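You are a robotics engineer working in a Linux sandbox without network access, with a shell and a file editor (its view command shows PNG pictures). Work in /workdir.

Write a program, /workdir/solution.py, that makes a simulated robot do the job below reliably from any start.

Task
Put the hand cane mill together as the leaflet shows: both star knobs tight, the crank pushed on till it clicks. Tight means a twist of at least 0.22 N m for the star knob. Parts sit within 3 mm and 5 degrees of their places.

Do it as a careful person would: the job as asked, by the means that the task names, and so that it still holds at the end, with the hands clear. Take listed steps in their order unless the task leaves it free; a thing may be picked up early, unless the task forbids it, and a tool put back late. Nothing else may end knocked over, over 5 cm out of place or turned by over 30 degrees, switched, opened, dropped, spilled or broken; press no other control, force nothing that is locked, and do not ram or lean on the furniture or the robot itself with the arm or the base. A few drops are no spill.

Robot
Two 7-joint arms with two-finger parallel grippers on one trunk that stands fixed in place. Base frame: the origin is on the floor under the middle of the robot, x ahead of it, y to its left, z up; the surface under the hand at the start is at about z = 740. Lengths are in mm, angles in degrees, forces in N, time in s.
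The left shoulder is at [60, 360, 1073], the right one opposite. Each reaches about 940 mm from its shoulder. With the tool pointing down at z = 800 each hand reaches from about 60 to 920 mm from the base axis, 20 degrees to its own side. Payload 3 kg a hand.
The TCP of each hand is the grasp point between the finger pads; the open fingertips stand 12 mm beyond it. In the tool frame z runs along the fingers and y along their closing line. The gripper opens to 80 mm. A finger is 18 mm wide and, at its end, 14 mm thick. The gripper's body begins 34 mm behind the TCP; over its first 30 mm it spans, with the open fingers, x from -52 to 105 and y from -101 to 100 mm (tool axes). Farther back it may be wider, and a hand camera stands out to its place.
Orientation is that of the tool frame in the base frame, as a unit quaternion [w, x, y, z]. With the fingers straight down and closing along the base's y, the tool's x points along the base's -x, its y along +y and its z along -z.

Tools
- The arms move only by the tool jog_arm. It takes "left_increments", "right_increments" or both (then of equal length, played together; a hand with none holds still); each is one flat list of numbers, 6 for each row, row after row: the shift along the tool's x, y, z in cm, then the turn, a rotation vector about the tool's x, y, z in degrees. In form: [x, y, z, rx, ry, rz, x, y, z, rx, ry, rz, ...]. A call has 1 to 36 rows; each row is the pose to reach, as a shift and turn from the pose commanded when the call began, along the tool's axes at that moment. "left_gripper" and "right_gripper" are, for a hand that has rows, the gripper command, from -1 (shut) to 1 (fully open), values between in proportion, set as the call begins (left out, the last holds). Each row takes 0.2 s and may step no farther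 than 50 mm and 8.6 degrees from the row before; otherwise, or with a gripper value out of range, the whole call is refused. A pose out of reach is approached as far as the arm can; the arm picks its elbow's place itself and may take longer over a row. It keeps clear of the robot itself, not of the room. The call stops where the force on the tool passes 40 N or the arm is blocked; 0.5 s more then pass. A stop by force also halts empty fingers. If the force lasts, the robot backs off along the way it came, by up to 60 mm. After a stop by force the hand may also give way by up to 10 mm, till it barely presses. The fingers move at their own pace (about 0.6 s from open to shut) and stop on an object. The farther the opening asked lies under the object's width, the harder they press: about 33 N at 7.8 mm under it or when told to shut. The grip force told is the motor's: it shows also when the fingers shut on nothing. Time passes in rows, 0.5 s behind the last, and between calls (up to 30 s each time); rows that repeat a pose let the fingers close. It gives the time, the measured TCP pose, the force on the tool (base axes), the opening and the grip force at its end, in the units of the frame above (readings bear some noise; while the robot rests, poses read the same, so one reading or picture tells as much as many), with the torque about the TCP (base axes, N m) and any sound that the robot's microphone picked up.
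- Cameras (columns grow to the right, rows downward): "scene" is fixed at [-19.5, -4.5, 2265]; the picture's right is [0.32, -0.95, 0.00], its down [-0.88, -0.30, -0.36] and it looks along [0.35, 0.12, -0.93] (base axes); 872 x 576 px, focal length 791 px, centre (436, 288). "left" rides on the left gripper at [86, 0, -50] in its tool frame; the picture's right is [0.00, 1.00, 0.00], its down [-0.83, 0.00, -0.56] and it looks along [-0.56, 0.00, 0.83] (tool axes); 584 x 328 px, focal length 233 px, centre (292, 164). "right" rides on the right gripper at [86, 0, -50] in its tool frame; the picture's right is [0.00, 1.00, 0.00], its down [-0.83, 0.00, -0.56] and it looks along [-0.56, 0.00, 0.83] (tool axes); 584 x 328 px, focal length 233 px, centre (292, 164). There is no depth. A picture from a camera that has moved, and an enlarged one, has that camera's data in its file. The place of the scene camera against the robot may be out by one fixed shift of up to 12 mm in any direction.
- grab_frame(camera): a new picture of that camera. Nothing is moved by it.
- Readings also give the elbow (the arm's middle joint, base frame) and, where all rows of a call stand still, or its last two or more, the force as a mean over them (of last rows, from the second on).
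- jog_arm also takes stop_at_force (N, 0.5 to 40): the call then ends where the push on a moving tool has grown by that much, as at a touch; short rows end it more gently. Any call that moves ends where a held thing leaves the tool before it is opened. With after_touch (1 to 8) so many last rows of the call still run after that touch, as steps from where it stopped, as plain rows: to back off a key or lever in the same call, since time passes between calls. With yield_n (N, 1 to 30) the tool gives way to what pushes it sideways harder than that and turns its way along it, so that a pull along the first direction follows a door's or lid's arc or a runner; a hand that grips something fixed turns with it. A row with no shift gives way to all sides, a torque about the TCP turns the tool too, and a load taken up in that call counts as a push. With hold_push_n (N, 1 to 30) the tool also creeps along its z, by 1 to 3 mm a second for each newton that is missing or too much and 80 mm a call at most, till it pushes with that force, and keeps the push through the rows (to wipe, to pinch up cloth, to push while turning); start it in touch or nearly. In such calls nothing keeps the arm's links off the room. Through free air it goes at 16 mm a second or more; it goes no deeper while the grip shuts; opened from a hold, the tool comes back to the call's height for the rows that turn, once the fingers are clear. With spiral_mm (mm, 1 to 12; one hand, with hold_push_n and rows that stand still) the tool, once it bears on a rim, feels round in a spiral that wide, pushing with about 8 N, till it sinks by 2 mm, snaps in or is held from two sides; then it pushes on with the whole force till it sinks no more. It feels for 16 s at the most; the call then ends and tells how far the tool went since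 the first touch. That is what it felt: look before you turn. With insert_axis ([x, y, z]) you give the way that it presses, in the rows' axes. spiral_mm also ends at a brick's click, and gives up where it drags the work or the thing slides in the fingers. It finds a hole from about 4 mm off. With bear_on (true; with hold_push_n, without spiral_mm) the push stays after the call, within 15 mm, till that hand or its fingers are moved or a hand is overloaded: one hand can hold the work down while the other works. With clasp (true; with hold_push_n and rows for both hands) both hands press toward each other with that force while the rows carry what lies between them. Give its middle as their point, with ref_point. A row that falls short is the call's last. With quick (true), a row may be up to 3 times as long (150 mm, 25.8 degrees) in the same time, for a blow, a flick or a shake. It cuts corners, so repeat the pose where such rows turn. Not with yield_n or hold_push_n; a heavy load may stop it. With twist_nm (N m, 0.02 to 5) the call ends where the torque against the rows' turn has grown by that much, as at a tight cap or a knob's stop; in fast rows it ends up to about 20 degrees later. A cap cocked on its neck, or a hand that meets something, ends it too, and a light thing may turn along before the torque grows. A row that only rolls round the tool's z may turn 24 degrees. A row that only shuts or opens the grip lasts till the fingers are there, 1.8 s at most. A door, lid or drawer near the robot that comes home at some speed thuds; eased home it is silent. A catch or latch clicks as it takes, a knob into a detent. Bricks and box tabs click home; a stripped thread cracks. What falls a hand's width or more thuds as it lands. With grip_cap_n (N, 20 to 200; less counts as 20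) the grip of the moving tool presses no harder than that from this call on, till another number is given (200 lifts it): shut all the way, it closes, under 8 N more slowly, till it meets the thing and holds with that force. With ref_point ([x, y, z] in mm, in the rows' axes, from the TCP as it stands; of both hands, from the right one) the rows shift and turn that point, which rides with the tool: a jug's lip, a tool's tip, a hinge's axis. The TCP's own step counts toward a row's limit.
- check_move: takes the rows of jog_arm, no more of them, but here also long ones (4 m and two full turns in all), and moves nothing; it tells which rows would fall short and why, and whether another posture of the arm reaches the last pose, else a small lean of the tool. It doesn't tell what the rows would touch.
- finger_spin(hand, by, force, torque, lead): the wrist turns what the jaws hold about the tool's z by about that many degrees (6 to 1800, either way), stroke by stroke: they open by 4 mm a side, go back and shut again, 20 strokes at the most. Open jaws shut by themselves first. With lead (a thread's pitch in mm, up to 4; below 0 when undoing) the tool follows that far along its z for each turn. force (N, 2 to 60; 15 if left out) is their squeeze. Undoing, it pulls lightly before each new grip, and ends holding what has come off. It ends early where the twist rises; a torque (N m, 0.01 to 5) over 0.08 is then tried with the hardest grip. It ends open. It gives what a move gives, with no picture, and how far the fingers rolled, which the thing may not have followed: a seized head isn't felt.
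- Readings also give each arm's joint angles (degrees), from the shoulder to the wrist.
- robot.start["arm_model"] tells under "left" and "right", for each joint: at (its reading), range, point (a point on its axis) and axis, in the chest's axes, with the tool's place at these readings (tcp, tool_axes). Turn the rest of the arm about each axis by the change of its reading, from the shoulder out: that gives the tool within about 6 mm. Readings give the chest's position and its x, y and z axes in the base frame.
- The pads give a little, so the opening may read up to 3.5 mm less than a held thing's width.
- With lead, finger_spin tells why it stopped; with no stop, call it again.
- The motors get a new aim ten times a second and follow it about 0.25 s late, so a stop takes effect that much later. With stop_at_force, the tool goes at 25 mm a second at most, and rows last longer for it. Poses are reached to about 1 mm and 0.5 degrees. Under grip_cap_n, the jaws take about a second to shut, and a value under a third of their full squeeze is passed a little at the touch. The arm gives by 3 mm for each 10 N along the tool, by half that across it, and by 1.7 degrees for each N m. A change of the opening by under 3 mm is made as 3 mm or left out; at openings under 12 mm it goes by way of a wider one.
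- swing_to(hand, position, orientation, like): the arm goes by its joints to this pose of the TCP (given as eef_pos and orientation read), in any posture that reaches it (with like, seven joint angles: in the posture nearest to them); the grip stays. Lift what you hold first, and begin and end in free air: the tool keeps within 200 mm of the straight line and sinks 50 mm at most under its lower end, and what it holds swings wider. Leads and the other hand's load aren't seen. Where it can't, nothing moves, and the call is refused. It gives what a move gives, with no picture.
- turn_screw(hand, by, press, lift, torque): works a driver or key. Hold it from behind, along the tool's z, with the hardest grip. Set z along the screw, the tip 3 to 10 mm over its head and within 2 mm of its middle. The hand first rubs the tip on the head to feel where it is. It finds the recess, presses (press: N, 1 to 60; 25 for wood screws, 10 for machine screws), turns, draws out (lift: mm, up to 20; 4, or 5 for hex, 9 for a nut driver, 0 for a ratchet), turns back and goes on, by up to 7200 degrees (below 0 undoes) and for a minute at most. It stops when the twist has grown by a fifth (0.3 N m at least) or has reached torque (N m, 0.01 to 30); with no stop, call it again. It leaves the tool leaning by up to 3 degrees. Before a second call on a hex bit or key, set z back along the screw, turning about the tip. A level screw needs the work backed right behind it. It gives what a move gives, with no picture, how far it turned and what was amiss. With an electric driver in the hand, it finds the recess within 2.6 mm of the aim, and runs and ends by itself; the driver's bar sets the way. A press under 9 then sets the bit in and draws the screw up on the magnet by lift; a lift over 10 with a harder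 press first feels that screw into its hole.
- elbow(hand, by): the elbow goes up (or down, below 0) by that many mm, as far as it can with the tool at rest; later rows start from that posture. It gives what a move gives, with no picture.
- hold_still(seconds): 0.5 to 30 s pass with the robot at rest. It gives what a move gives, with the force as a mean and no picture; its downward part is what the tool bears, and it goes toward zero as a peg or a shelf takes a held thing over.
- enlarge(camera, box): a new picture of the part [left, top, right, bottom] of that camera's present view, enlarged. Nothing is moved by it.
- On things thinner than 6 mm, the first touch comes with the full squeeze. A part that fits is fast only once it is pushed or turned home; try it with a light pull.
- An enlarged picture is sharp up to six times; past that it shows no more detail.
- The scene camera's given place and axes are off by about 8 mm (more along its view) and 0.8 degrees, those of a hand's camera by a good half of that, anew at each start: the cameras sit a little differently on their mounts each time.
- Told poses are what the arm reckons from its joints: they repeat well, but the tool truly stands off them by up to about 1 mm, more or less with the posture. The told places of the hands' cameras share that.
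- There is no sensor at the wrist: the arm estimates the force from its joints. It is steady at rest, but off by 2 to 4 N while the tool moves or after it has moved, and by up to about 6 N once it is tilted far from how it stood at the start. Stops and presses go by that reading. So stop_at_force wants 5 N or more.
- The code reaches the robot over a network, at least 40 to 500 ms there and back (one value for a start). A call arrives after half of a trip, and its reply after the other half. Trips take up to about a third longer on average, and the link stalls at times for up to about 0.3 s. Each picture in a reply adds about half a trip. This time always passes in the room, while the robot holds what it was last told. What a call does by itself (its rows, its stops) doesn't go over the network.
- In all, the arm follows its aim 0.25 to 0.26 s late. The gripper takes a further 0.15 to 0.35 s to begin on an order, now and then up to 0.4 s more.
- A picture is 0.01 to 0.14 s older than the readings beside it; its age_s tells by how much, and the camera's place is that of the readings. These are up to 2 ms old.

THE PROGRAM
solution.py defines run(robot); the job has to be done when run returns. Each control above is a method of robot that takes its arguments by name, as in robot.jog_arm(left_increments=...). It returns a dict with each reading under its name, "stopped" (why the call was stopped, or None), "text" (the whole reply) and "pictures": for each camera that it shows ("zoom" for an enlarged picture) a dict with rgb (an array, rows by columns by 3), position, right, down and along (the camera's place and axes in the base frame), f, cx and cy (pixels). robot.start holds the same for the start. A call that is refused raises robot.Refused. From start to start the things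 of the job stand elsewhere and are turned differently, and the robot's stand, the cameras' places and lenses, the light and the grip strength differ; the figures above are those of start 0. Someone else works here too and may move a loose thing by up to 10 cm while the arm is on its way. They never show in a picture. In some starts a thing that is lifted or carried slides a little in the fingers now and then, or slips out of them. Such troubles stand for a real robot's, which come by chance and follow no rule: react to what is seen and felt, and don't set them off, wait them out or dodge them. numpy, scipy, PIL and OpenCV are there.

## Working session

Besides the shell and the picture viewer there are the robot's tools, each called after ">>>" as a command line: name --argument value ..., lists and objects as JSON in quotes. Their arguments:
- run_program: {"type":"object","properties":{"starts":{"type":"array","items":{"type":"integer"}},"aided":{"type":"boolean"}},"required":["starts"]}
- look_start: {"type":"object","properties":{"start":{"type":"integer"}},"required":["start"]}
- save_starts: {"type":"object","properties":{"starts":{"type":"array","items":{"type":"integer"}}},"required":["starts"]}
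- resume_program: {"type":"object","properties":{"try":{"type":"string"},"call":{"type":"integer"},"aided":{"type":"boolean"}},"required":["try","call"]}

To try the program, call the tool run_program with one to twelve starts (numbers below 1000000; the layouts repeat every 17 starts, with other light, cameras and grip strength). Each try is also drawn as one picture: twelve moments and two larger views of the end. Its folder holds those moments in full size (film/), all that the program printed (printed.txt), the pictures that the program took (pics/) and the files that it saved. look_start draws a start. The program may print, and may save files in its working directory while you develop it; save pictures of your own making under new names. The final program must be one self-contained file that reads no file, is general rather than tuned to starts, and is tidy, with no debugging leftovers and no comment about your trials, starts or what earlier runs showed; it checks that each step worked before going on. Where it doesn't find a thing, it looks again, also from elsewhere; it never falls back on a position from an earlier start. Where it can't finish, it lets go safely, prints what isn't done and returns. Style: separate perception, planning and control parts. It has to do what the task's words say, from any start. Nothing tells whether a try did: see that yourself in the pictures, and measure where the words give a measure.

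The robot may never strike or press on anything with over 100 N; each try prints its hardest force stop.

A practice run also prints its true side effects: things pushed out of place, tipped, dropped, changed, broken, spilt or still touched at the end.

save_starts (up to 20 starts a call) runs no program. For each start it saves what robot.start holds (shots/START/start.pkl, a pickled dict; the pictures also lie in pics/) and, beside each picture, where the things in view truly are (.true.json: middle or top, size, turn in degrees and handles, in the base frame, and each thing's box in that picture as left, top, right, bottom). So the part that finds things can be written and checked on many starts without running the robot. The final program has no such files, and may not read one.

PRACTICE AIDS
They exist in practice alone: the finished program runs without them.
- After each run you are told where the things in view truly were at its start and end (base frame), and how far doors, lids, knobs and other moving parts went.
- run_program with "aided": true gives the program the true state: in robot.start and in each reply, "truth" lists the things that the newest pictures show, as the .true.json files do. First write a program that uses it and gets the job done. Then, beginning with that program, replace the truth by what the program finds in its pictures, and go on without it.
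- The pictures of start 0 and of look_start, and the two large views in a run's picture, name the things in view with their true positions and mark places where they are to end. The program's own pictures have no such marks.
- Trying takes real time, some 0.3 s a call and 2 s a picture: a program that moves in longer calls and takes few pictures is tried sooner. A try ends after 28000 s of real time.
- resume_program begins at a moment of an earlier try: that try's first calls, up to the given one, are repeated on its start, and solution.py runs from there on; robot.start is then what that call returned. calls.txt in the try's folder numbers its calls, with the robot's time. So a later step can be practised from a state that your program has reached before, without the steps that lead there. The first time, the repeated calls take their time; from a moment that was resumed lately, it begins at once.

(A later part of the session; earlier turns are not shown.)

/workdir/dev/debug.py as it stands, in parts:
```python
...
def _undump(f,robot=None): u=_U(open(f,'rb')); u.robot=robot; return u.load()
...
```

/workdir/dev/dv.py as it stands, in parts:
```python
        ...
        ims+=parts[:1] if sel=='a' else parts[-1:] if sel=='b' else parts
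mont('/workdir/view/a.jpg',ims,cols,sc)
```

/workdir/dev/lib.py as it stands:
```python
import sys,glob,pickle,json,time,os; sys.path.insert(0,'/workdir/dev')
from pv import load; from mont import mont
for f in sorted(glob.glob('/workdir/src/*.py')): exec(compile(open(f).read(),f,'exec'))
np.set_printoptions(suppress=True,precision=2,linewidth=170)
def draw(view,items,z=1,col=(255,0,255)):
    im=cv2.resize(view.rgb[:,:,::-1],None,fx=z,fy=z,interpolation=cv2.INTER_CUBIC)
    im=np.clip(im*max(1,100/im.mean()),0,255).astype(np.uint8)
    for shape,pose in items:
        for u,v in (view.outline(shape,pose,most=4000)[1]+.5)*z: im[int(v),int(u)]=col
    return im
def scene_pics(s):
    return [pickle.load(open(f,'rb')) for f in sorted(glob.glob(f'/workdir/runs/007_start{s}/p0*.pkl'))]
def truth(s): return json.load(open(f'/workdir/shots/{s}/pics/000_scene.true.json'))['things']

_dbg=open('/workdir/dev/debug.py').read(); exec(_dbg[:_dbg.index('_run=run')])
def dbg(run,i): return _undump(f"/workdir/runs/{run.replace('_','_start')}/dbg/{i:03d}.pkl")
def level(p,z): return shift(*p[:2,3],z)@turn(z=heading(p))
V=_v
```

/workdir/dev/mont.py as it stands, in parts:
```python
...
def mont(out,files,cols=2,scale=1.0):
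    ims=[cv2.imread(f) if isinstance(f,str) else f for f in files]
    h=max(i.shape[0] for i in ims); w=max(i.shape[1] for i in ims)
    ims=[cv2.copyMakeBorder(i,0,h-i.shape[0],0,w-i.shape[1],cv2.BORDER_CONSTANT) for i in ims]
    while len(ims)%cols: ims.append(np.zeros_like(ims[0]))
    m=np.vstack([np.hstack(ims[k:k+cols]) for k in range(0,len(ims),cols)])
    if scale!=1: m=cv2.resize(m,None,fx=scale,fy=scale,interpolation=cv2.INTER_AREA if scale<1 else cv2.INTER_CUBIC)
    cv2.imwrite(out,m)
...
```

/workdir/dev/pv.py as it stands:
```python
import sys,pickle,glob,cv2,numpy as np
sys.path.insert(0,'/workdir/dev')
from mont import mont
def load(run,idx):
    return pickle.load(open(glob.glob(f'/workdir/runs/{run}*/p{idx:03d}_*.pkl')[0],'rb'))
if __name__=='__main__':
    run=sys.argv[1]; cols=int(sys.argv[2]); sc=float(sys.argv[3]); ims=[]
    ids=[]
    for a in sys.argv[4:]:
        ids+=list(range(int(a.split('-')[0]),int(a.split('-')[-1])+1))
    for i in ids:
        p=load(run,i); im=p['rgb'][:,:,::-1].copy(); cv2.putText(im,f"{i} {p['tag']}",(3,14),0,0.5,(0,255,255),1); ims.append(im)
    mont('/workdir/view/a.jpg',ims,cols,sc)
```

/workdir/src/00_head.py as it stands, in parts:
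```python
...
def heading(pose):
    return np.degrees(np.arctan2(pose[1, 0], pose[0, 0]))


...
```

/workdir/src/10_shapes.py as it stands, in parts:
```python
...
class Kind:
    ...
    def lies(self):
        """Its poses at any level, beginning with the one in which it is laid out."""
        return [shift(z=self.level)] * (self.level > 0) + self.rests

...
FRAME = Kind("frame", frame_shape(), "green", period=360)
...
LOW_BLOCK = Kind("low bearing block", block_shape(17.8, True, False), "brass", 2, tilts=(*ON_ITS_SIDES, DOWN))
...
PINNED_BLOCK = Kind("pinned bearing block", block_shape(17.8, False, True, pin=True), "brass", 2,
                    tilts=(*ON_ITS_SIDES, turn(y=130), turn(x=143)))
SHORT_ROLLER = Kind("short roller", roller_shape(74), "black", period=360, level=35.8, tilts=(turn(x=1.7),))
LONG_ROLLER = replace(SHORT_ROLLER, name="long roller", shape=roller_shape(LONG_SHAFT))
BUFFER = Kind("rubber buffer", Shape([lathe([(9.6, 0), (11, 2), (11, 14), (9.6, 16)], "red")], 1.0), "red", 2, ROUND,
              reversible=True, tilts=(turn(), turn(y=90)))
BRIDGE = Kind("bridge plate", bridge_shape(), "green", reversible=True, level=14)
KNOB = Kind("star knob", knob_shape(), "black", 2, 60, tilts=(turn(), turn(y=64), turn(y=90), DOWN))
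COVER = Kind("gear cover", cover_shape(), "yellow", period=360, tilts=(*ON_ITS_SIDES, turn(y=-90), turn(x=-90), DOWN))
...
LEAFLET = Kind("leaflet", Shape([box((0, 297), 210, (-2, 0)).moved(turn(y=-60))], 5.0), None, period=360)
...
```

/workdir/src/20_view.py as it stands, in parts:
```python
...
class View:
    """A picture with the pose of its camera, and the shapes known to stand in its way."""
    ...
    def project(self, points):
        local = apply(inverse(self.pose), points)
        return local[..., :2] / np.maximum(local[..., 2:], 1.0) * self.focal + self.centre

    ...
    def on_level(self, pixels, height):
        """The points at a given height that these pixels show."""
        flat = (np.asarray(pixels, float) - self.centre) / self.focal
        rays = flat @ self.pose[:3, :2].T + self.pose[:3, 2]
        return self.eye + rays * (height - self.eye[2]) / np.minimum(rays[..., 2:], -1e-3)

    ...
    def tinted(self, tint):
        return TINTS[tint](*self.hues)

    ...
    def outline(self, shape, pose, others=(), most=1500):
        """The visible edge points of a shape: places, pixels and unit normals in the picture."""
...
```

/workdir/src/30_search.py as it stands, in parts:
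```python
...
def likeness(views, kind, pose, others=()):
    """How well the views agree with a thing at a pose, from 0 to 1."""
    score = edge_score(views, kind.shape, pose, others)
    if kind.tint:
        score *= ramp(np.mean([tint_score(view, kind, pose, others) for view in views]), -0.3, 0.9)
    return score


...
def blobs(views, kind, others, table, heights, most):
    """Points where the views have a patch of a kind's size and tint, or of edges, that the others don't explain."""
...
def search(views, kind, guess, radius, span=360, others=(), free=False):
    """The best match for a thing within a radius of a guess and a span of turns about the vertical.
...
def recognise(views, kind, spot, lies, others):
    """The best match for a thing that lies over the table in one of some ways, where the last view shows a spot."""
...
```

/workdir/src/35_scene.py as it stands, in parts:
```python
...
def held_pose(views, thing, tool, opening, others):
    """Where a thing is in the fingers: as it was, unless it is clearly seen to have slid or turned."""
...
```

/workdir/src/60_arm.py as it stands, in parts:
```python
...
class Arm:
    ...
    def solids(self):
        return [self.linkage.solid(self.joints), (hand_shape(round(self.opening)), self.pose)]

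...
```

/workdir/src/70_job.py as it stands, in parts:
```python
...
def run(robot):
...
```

```bash
cd /workdir && cat >> dev/lib.py <<'EOF'
import re
def entries(run,pat):
    for f in sorted(glob.glob(f'/workdir/runs/{run}_start*/log.txt')):
        r=f.split('/')[-2].replace('start','')
        for l in open(f):
            if re.match(pat,l) and (m:=re.search(r'<(\d+)>',l)): yield r,int(m[1]),l.strip()
def picture(run,name):
    f=f"/workdir/runs/{run.replace('_','_start')}/pics/{name}"; j=json.load(open(f+'.json')); j['rgb']=cv2.imread(f+'.png')[:,:,::-1].copy(); return j
EOF
cat > dev/t.py <<'EOF'
from lib import *
def ev(views,k,p,o):
    n=sum(len(v.outline(k.shape,p,o)[0]) for v in views); s=likeness(views,k,p,o); return s,n
for what in ('inspect','held','confirm'):
  for a,b,pat in ((LOW_BLOCK,PINNED_BLOCK,'low'),(PINNED_BLOCK,LOW_BLOCK,'pinned'),(SHORT_ROLLER,LONG_ROLLER,'short'),(LONG_ROLLER,SHORT_ROLLER,'long')):
    out=[]
    for r,i,l in list(entries('024',f'{what} {pat}'))[::1+(what=='held')][:12]:
        views,d=dbg(r,i)
        if what=='held': th,_,o=d; p=th.pose
        else: s,th=d[:2]; o=s.solids(th); p=search(views,a,th.pose,10,20,o).pose if what=='inspect' else th.pose
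        if what=='held': p=held_pose(views,th,d[1],25,o).pose
        (sa,na),(sb,nb)=ev(views,a,p,o),ev(views,b,p,o); t=.4*max(sa,sb)
        if sa>.3: out.append('%.0f'%(100*((sa-t)*na/((sb-t)*nb)-1)))
    print(what,pat,' '.join(out))
EOF
dev/py dev/t.py; ls runs/024_start13/pics | head -30 | tr '\n' ' '; cat runs/024_start13/pics/$(ls runs/024_start13/pics | grep 'zoom.json' | head -1)
```

```text
inspect low 27 20 19 21 26 74 26 35 28 -36 27 24
inspect pinned 14 22 280 266 17 26 20 15 15 13
inspect short 3 17 -8 13 15 10 5 4
inspect long 25 20 20 8 456 41 35 29 24
held low 25 30 23 27 30 193 39 34 24 28 33 21
held pinned 371 29 19 27 109 21 30
held short 0 0 0 0 0 0 0 0
held long 0 0 0 0 0 0
confirm low -2 40 26 72 0 0 -2 6 10 1 22
confirm pinned 19 6 38 16 44
confirm short 15 19 -23 15 17 18 12
confirm long 34 29 52 33 44 29
000_left.json 000_left.png 000_right.json 000_right.png 000_scene.json 000_scene.png 007_scene.json 007_scene.png 008_zoom.json 008_zoom.png 009_zoom.json 009_zoom.png 010_zoom.json 010_zoom.png 011_zoom.json 011_zoom.png 012_zoom.json 012_zoom.png 013_zoom.json 013_zoom.png 014_zoom.json 014_zoom.png 016_zoom.json 016_zoom.png 017_zoom.json 017_zoom.png 018_zoom.json 018_zoom.png 019_zoom.json 019_zoom.png {"position": [85.7, -14.7, 1907.1], "right": [0.1458, -0.9893, 0.0], "down": [-0.9197, -0.1355, -0.3684], "along": [0.3645, 0.0537, -0.9297], "f": 1168.2, "cx": 512.3, "cy": 302.2, "age_s": 0.103}
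```

```bash
cd /workdir && cat > dev/t.py <<'EOF'
from lib import *
job=_undump(sorted(glob.glob('runs/024_start13/state00*'))[0]) if 0 else None
import lib
job=lib._undump(sorted(glob.glob('runs/024_start13/state00*'))[0]); sc=job.scene
ov=View(picture('024_13','007_scene'),sc.camera.correction)
known=[t for t in sc.things if t.kind in(FRAME,COVER,BRIDGE,LEAFLET,BUFFER,KNOB)]; o=[t.solid for t in known]
sp=blobs([ov],LONG_ROLLER,o,sc.table,[36],12); print(sp.round())
im=draw(ov,[t.solid for t in sc.things],1)
for k,p in enumerate(sp): cv2.putText(im,str(k),tuple(ov.project(p).astype(int)),0,.6,(0,255,255),2)
ims=[im,np.uint8(np.dstack([ov.tinted('black')*255]*3))]
for f in sorted(glob.glob('runs/024_start13/pics/0[0-3]*zoom.json')):
    v=View(picture('024_13',f.split('/')[-1][:-5]),sc.camera.correction); c=v.on_level(v.size/2,776)
    for k,p in enumerate(sp):
        if np.linalg.norm(c-p)<25:
            r=[recognise([v],kk,p,kk.lies[:1],o) for kk in(LONG_ROLLER,SHORT_ROLLER)]; print(f[-13:],k,[(round(t.score,2),V(t.middle,0),round(heading(t.pose))) for t in r])
            if len(ims)<4: ims.append(draw(v,[r[0].solid]))
mont('view/a.jpg',ims,2,.85)
EOF
dev/py dev/t.py
```

```text
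[[ 948.  639.  776.]
 [1018.  509.  776.]
 [ 586.  735.  776.]
 [1027.  -85.  776.]
 [ 922.  482.  776.]
 [ 691.  482.  776.]
 [ 865. -429.  776.]
 [ 878.  552.  776.]
 [ 604.  456.  776.]
 [1005. -377.  776.]
 [1018. -202.  776.]
 [ 669. -211.  776.]]
020_zoom.json 5 [(np.float64(0.3), '[715 398 776]', 17), (np.float64(0.33), '[713 412 776]', 17)]
```

View /workdir/view/a.jpg

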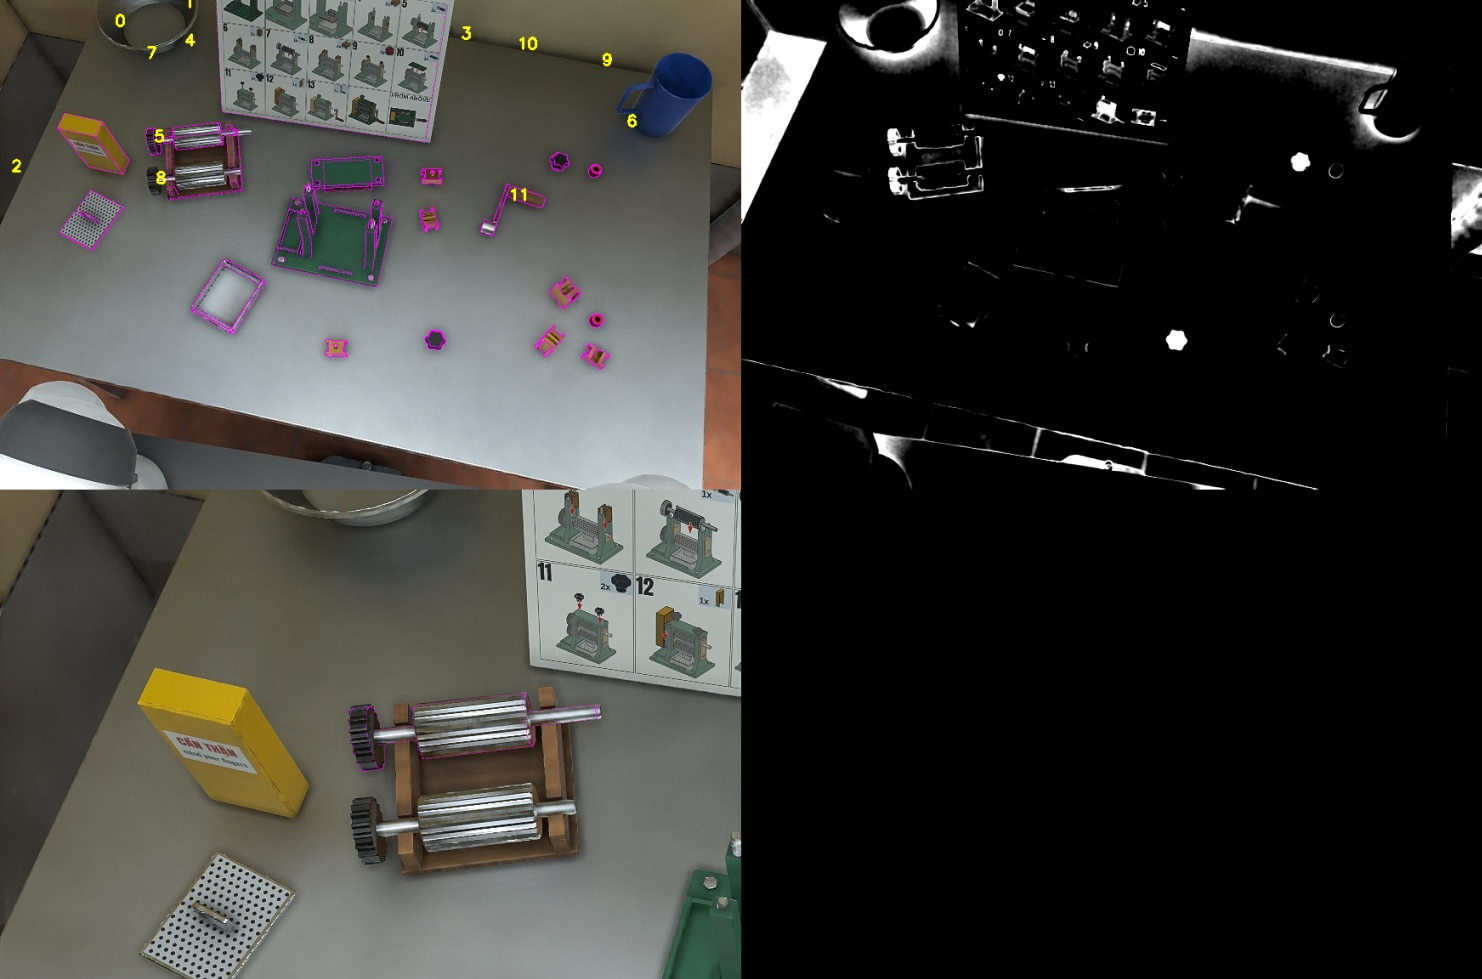

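```bash
cd /workdir && wc -l src/*.py && cat src/00_head.py src/10_shapes.py
```

```text
  220 src/00_head.py
  193 src/10_shapes.py
  244 src/20_view.py
  168 src/30_search.py
  206 src/35_scene.py
  146 src/40_steps.py
  384 src/45_plan.py
  158 src/60_arm.py
  327 src/70_job.py
 2046 total
"""Puts the hand cane mill together with two arms, in the order of the leaflet.

Geometry    rigid poses, and the parts and the hand as unions of convex pieces
Perception  finds those shapes in pictures by their edges and colours
Planning    arm postures, grips and ways that touch nothing
Control     motion, touch and grip of one arm
Job         the steps of the leaflet, each checked before the next

Lengths are in mm and angles in degrees. A pose is a 4 x 4 matrix.
"""
import itertools
from contextlib import suppress
from dataclasses import dataclass, replace
from functools import cached_property, lru_cache

import cv2
import numpy as np
from scipy.ndimage import median_filter
from scipy.optimize import linear_sum_assignment
from scipy.spatial import ConvexHull, cKDTree
from scipy.spatial.transform import Rotation

# =============================================================================
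# Geometry
# =============================================================================

TABLE = 740.0


def shift(x=0.0, y=0.0, z=0.0):
    pose = np.eye(4)
    pose[:3, 3] = x, y, z
    return pose


def screw(six):
    """The pose given by a shift and a rotation vector."""
    pose = shift(*six[:3])
    pose[:3, :3] = cv2.Rodrigues(np.radians(np.asarray(six[3:], float)))[0]
    return pose


def unscrew(pose):
    return np.r_[pose[:3, 3], Rotation.from_matrix(pose[:3, :3]).as_rotvec(degrees=True)]


def turn(x=0.0, y=0.0, z=0.0):
    return screw([0, 0, 0, x, y, z])


def inverse(pose):
    return np.linalg.inv(pose)


def apply(pose, points):
    return np.asarray(points, float) @ pose[:3, :3].T + pose[:3, 3]


def pose_from_axes(position, axes):
    pose = shift(*position)
    left, _, right = np.linalg.svd(np.transpose(axes))
    pose[:3, :3] = left @ right
    return pose


def blend(first, second, share):
    return first @ screw(unscrew(inverse(first) @ second) * share)


def apart(first, second):
    """Distance and angle between two poses."""
    six = unscrew(inverse(first) @ second)
    return np.linalg.norm(six[:3]), np.linalg.norm(six[3:])


def heading(pose):
    return np.degrees(np.arctan2(pose[1, 0], pose[0, 0]))


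def unit(vectors):
    return vectors / np.maximum(np.linalg.norm(vectors, axis=-1, keepdims=True), 1e-9)


def tipped(up):
    """The least turn that points a direction upward."""
    return turn(*Rotation.align_vectors([(0, 0, 1)], [up])[0].as_rotvec(degrees=True))


DOWN = turn(y=180)
BALL = unit(np.array([corner for corner in itertools.product((-1, 0, 1), repeat=3) if any(corner)], float))


class Piece:
    """The convex hull of some corners, with the tint of its surface."""

    def __init__(self, corners, tint=None):
        self.corners = np.asarray(corners, float)
        self.tint = tint

    def moved(self, pose):
        return Piece(apply(pose, self.corners), self.tint)

    @cached_property
    def hull(self):
        return ConvexHull(self.corners)

    @cached_property
    def planes(self):
        return np.unique(self.hull.equations.round(5), axis=0)

    def edges(self):
        """Each edge as the numbers of its corners and the normals of its two faces."""
        normals, faces = self.hull.equations[:, :3], self.hull.simplices
        for face, neighbours in enumerate(self.hull.neighbors):
            for k, other in enumerate(neighbours):
                if other > face and normals[face] @ normals[other] < 0.99999:
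                    yield faces[face, k - 1], faces[face, k - 2], normals[face], normals[other]


def box(x, y, z, tint=None):
    """A box from a range along each axis; a single number is a half width."""
    return Piece(list(itertools.product(*[(-r, r) if np.isscalar(r) else r for r in (x, y, z)])), tint)


def lathe(profile, tint=None, at=(0, 0), sides=24):
    """A round piece about an upright axis, from pairs of radius and height."""
    angles = (np.arange(sides) + 0.5) * 2 * np.pi / sides
    return Piece([(at[0] + r * np.cos(a), at[1] + r * np.sin(a), z) for r, z in profile for a in angles], tint)


def rod(radius, low, high, tint=None, at=(0, 0)):
    return lathe([(radius, low), (radius, high)], tint, at)


def loft(sections, tint=None):
    """A piece through level rectangles, each given as ranges in x and y and a height."""
    return Piece(np.vstack([box(x, y, (z,)).corners for x, y, z in sections]), tint)


class Shape:
    """A rigid union of convex pieces, with points along its edges and on its skin."""

    def __init__(self, pieces, spacing=1.5):
        self.pieces = list(pieces)
        self.spacing = spacing
        self.corners = np.vstack([piece.corners for piece in self.pieces])
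        self.middle = (self.corners.min(0) + self.corners.max(0)) / 2
        self.radius = np.linalg.norm(self.corners - self.middle, axis=1).max()
        self.planes = np.vstack([piece.planes for piece in self.pieces]).astype(np.float32)
        self.firsts = np.cumsum([0] + [len(piece.planes) for piece in self.pieces[:-1]])

    def heights(self, points):
        return np.asarray(points, np.float32) @ self.planes[:, :3].T + self.planes[:, 3]

    def clearance(self, points):
        """How far, at least, each point lies outside the shape; below zero inside it."""
        return np.maximum.reduceat(self.heights(points), self.firsts, axis=1).min(axis=1)

    def hides(self, points, eye, margin):
        """Whether the shape, grown by the margin, lies between each point and the eye."""
        here, there = self.heights(points) - margin, self.heights(eye) - margin
        with np.errstate(divide="ignore", invalid="ignore"):
            crossing = here / (here - there)
        enter = np.where(here > 0, np.where(there > 0, 2, crossing), 0)
        leave = np.where((there > 0) & (here <= 0), crossing, 1)
        return (np.maximum.reduceat(enter, self.firsts, axis=1)
                < np.minimum.reduceat(leave, self.firsts, axis=1)).any(axis=1)

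    @cached_property
    def edges(self):
        """Points on the outer edges: place, direction and the normals on both sides."""
        rows = []
        for piece in self.pieces:
            for i, j, first, second in piece.edges():
                start, span = piece.corners[i], piece.corners[j] - piece.corners[i]
                count = max(1, round(np.linalg.norm(span) / self.spacing))
                rows += [(start + span * (k + 0.5) / count, span, first, second) for k in range(count)]
        place, span, first, second = np.transpose(rows, (1, 0, 2))
        outer = np.ones(len(place), bool)
        for normal in (first, second, unit(first + second)):
            outer &= self.clearance(place + 0.3 * normal) > 0.1
        return place[outer], unit(span[outer]), first[outer], second[outer]

    @cached_property
    def skin(self):
        """Points spread over the outer faces: place, normal and tint."""
        chance = np.random.default_rng(0)
        places, normals, tints = [], [], []
        for piece in self.pieces:
            faces = piece.corners[piece.hull.simplices]
            areas = np.linalg.norm(np.cross(faces[:, 1] - faces[:, 0], faces[:, 2] - faces[:, 0]), axis=1) / 2
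            count = int(areas.sum() / (2 * self.spacing) ** 2) + 1
            chosen = chance.choice(len(faces), count, p=areas / areas.sum())
            places.append(np.einsum("nk,nkd->nd", chance.dirichlet([1, 1, 1], count), faces[chosen]))
            normals.append(piece.hull.equations[chosen, :3])
            tints += [piece.tint or ""] * count
        places, normals = np.vstack(places), np.vstack(normals)
        outer = self.clearance(places + 0.3 * normals) > 0.1
        return places[outer], normals[outer], np.array(tints)[outer]

    @cached_property
    def wires(self):
        return np.vstack([self.corners, self.edges[0]])

    @cached_property
    def cloud(self):
        return cKDTree(np.vstack([self.wires, self.skin[0]]))

    def bottom(self, pose):
        return apply(pose, self.corners)[:, 2].min()

    def grounded(self, pose):
        """A pose raised or lowered till the shape just touches height zero."""
        return shift(z=-self.bottom(pose)) @ pose

    def least_clearance(self, points, enough):
        low, high = self.corners.min(0) - enough, self.corners.max(0) + enough
        near = points[((points > low) & (points < high)).all(axis=1)]
        return min(float(self.clearance(near).min()), enough) if len(near) else enough



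# The mill's axes: the origin is on the table midway between the uprights, y runs
# along the rollers towards the gears and z is up.
SIDES = (-1, 1)
UPRIGHT = 58.5
STUD = 21.35
POCKET = 93.8
PLATE = 10.0
PAN_LEDGE = 12.0
POST_TOP = 155.0
STUD_TOP = 179.5
LONG_SHAFT = 100.0
PITCH = 1.25


def frame_shape():
    pieces = [loft([(70.2, (-80.1, 117.6), 0), (70.2, (-80.1, 117.6), 6.1), (66.3, (-76.2, 113.7), PLATE)], "green")]
    for side in SIDES:
        thick = side * UPRIGHT + np.array([-7.8, 7.8])
        pieces.append(loft([(44.5, thick, PLATE), (28.8, thick, 51.8)], "green"))
        for post in SIDES:
            wide, narrow = (post * np.array([inner, 28.8]) for inner in (13.9, 15.5))
            top, tip = (STUD_TOP, 3.0) if post == side else (164.4, 2.5)
            pieces += [loft([(wide, thick, 51.8), (wide, thick, 150.9), (narrow, thick, POST_TOP)], "green"),
                       lathe([(3.8, POST_TOP), (3.8, top - 2), (tip, top)], at=(post * STUD, side * UPRIGHT), sides=16),
                       lathe([(5.2, PLATE), (5.2, 12)], at=(post * 58.5, 17.2 + side * 83.7), sides=12)]
        pieces += [box((side * 57.05, side * 61.4), 29.9, (PLATE, 15), "green"),
                   box((side * 37.3, side * 41.2), (72.1, 115.5), (PLATE, 16.3), "green"),
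                   box(41.2, (POCKET + side * 17.15, POCKET + side * 21.7), (PLATE, 16.3), "green")]
    return Shape(pieces, 2.5)


def pan_shape():
    outer = np.array([(43.3, 50.4), (41.9, 53.6), (38.7, 55), (-38.7, 55), (-41.9, 53.6), (-43.3, 50.4)])
    outer = np.vstack([outer, -outer])
    rings = [(outer, 0), (outer, 22), (outer * [0.97, 0.976], 23.5), (outer * [0.936, 0.95], 22), (outer * [0.936, 0.95], 0)]
    walls = [Piece([(*ring[k - j], z) for ring, z in rings for j in (0, 1)]) for k in range(len(outer))]
    ledges = [box(40, (side * 46, side * 52.5), (2, PAN_LEDGE)) for side in SIDES]
    return Shape([box(41, 53, (0, 2)), *walls, *ledges], 2.5)


def block_shape(height, top_groove, bottom_groove, pin=False):
    angles = np.linspace(0, np.pi, 7)
    across, deep = 6.5 * np.cos(angles), 6.5 * np.sin(angles)
    pieces = [Piece([(12.5 * end, across[j], z) for end in SIDES for j in (k, k + 1)
                     for z in (deep[j] * bottom_groove, height - deep[j] * top_groove)], "brass") for k in range(6)]
    for side in SIDES:
        pieces.append(box(12.5, (side * 6.5, side * 13), (0, height), "brass"))
        pieces += [box((end * 8.75, end * 12.5), (side * 13, side * 19), (0, height), "brass") for end in SIDES]
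    if pin:
        pieces.append(lathe([(4, height), (4, 28), (2.7, 30)], "brass", sides=16))
    return Shape(pieces, 1.2)


def roller_shape(shaft):
    pieces = [rod(21.8, -44, 44), rod(5.8, 44, 80.2), rod(25.5, 80.2, 93.5, "black"),
              lathe([(5.8, -44), (5.8, 2 - shaft), (4.8, -shaft)])]
    return Shape([piece.moved(turn(x=-90)) for piece in pieces], 2.0)


def bridge_shape():
    hole_rims = [rod(4.7, 9, 10.15, at=(i * UPRIGHT, j * STUD)) for i in SIDES for j in SIDES]
    return Shape([box(69, 29, (0, 10), "green"), *hole_rims], 2.0)


def knob_shape():
    outline = [(0, 0), (12.5, 7.2), (16.4, 3.7), (18, 1.4)]
    levels = [(0.88, 13), (1, 16.6), (1, 24.6), (0.86, 28)]
    lobe = Piece([(x * size, y * size * side, z) for x, y in outline for side in SIDES for size, z in levels], "black")
    return Shape([rod(9.1, 0, 13, "black"), *[lobe.moved(turn(z=30 + 60 * k)) for k in range(6)]], 1.2)


def cover_shape():
    walls = [box(16, (side * 34, side * 36), (0, 143), "yellow") for side in SIDES]
    return Shape([box((-16, -14), 36, (0, 143), "yellow"), box(16, 36, (141, 143), "yellow"), *walls], 2.5)


def crank_shape():
    pieces = [rod(12, 0, 24), rod(7.5, -0.15, 1), box((0, 98), 7, (16.6, 23.4)),
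              lathe([(8.3, 24), (11.4, 32.6), (11.4, 88.4), (8.8, 94.5)], "wood", at=(88.7, 0))]
    return Shape([piece.moved(turn(x=90)) for piece in pieces])


def rack_shape():
    cheeks = [box(62, (side * 52.4, side * 64.1), (4, 37.5), "wood") for side in SIDES]
    return Shape([box(68, 69.7, (0, 4), "wood"), *cheeks], 3.0)


@dataclass(frozen=True, eq=False)
class Kind:
    """A sort of thing. It looks the same after a turn of one period about its upright and, if reversible,
    upside down. It is laid out at a level over the table; on the table it can lie in any of its tilts."""
    name: str
    shape: Shape
    tint: str
    count: int = 1
    period: float = 180.0
    reversible: bool = False
    level: float = 0.0
    tilts: tuple = (turn(),)

    @cached_property
    def patch(self):
        """The middle and the radius of the part that has the tint."""
        places, _, tints = self.shape.skin
        places = places[tints == (self.tint or "")]
        return places.mean(0), 1.2 * np.sqrt(places.var(0).sum())

    @cached_property
    def rests(self):
        """Its poses on a level at height zero, from the right way up to upside down."""
        return [self.shape.grounded(tilt) for tilt in self.tilts]

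    @cached_property
    def lies(self):
        """Its poses at any level, beginning with the one in which it is laid out."""
        return [shift(z=self.level)] * (self.level > 0) + self.rests

    def twins(self, pose):
        """The poses in which it is just the same as in this one."""
        ways_up = [pose] + [pose @ self.shape.grounded(DOWN)] * self.reversible
        return [way_up @ turn(z=angle) for way_up in ways_up for angle in np.arange(0, 360, max(self.period, 15))]

    def span(self, pose):
        """The turn about the vertical after which it looks the same, in this pose."""
        return self.period if abs(pose[2, 2]) > 0.99 else 360


ROUND = 1.0
ON_ITS_SIDES = (turn(), turn(y=90), turn(x=90))
FRAME = Kind("frame", frame_shape(), "green", period=360)
PAN = Kind("juice pan", pan_shape(), None, tilts=(turn(), DOWN))
SIEVE = Kind("pulp sieve", Shape([box(38.2, 50.2, (0, 2.8)), box(17, 2.4, (2.8, 20.7))], 2.0), None, tilts=(turn(), turn(x=159.5)))
LOW_BLOCK = Kind("low bearing block", block_shape(17.8, True, False), "brass", 2, tilts=(*ON_ITS_SIDES, DOWN))
TALL_BLOCK = Kind("tall bearing block", block_shape(49, True, True), "brass", 2, reversible=True, tilts=ON_ITS_SIDES)
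PINNED_BLOCK = Kind("pinned bearing block", block_shape(17.8, False, True, pin=True), "brass", 2,
                    tilts=(*ON_ITS_SIDES, turn(y=130), turn(x=143)))
SHORT_ROLLER = Kind("short roller", roller_shape(74), "black", period=360, level=35.8, tilts=(turn(x=1.7),))
LONG_ROLLER = replace(SHORT_ROLLER, name="long roller", shape=roller_shape(LONG_SHAFT))
BUFFER = Kind("rubber buffer", Shape([lathe([(9.6, 0), (11, 2), (11, 14), (9.6, 16)], "red")], 1.0), "red", 2, ROUND,
              reversible=True, tilts=(turn(), turn(y=90)))
BRIDGE = Kind("bridge plate", bridge_shape(), "green", reversible=True, level=14)
KNOB = Kind("star knob", knob_shape(), "black", 2, 60, tilts=(turn(), turn(y=64), turn(y=90), DOWN))
COVER = Kind("gear cover", cover_shape(), "yellow", period=360, tilts=(*ON_ITS_SIDES, turn(y=-90), turn(x=-90), DOWN))
CRANK = Kind("crank", crank_shape(), "wood", period=360, tilts=(turn(-2.2, 1.4), turn(-2.2, -1.4) @ DOWN))
RACK = Kind("roller rack", rack_shape(), "wood")
LEAFLET = Kind("leaflet", Shape([box((0, 297), 210, (-2, 0)).moved(turn(y=-60))], 5.0), None, period=360)
STAND = Kind("bridge stand", Shape([box(46, 29, (0, 14), "wood")], 3.0), "wood")


@dataclass(eq=False)
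class Thing:
    """A thing of some kind. It is disturbed if it may have tumbled since it was last seen from close by."""
    kind: Kind
    pose: np.ndarray
    score: float = 0.0
    loose: bool = True
    disturbed: bool = False

    @property
    def solid(self):
        return self.kind.shape, self.pose

    @property
    def middle(self):
        return apply(self.pose, self.kind.shape.middle)

    @property
    def spot(self):
        return apply(self.pose, self.kind.patch[0])


@lru_cache(maxsize=200)
def fingers_shape(opening):
    """The fingers in the tool's axes."""
    pieces = []
    for side in SIDES:
        def span(inner, outer):
            return side * (opening / 2 + np.array([inner, outer]))
        pieces += [loft([(8.8, layer, -5.2), (8.8, layer, 9.5), (6.5, layer, 12)]) for layer in (span(0, 9.5), span(9.5, 14.5))]
        pieces += [loft([(9, span(7.9, 15.5), -5.2), (10.5, span(18, 26), -23)]), box(10.5, span(12, 26), (-34, -23))]
    return Shape(pieces, 1.0)


HAND_BODY = Shape([loft([(20, 100, -34), (29, 100, -60), (29, 100, -107)]), box((73, 106), 12, (-83, -50)),
                   loft([((20, 40), 5, -98), ((20, 30), 5, -90), ((74, 84), 5, -70)]), box((-52, -29), 16, (-80, -45)),
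                   lathe([(44.5, -107), (44.5, -260)], sides=12), box(30, (-88, 100), (-146, -107))])


@lru_cache(maxsize=None)
def hand_shape(opening):
    return Shape(fingers_shape(opening).pieces + HAND_BODY.pieces, 3.0)
```

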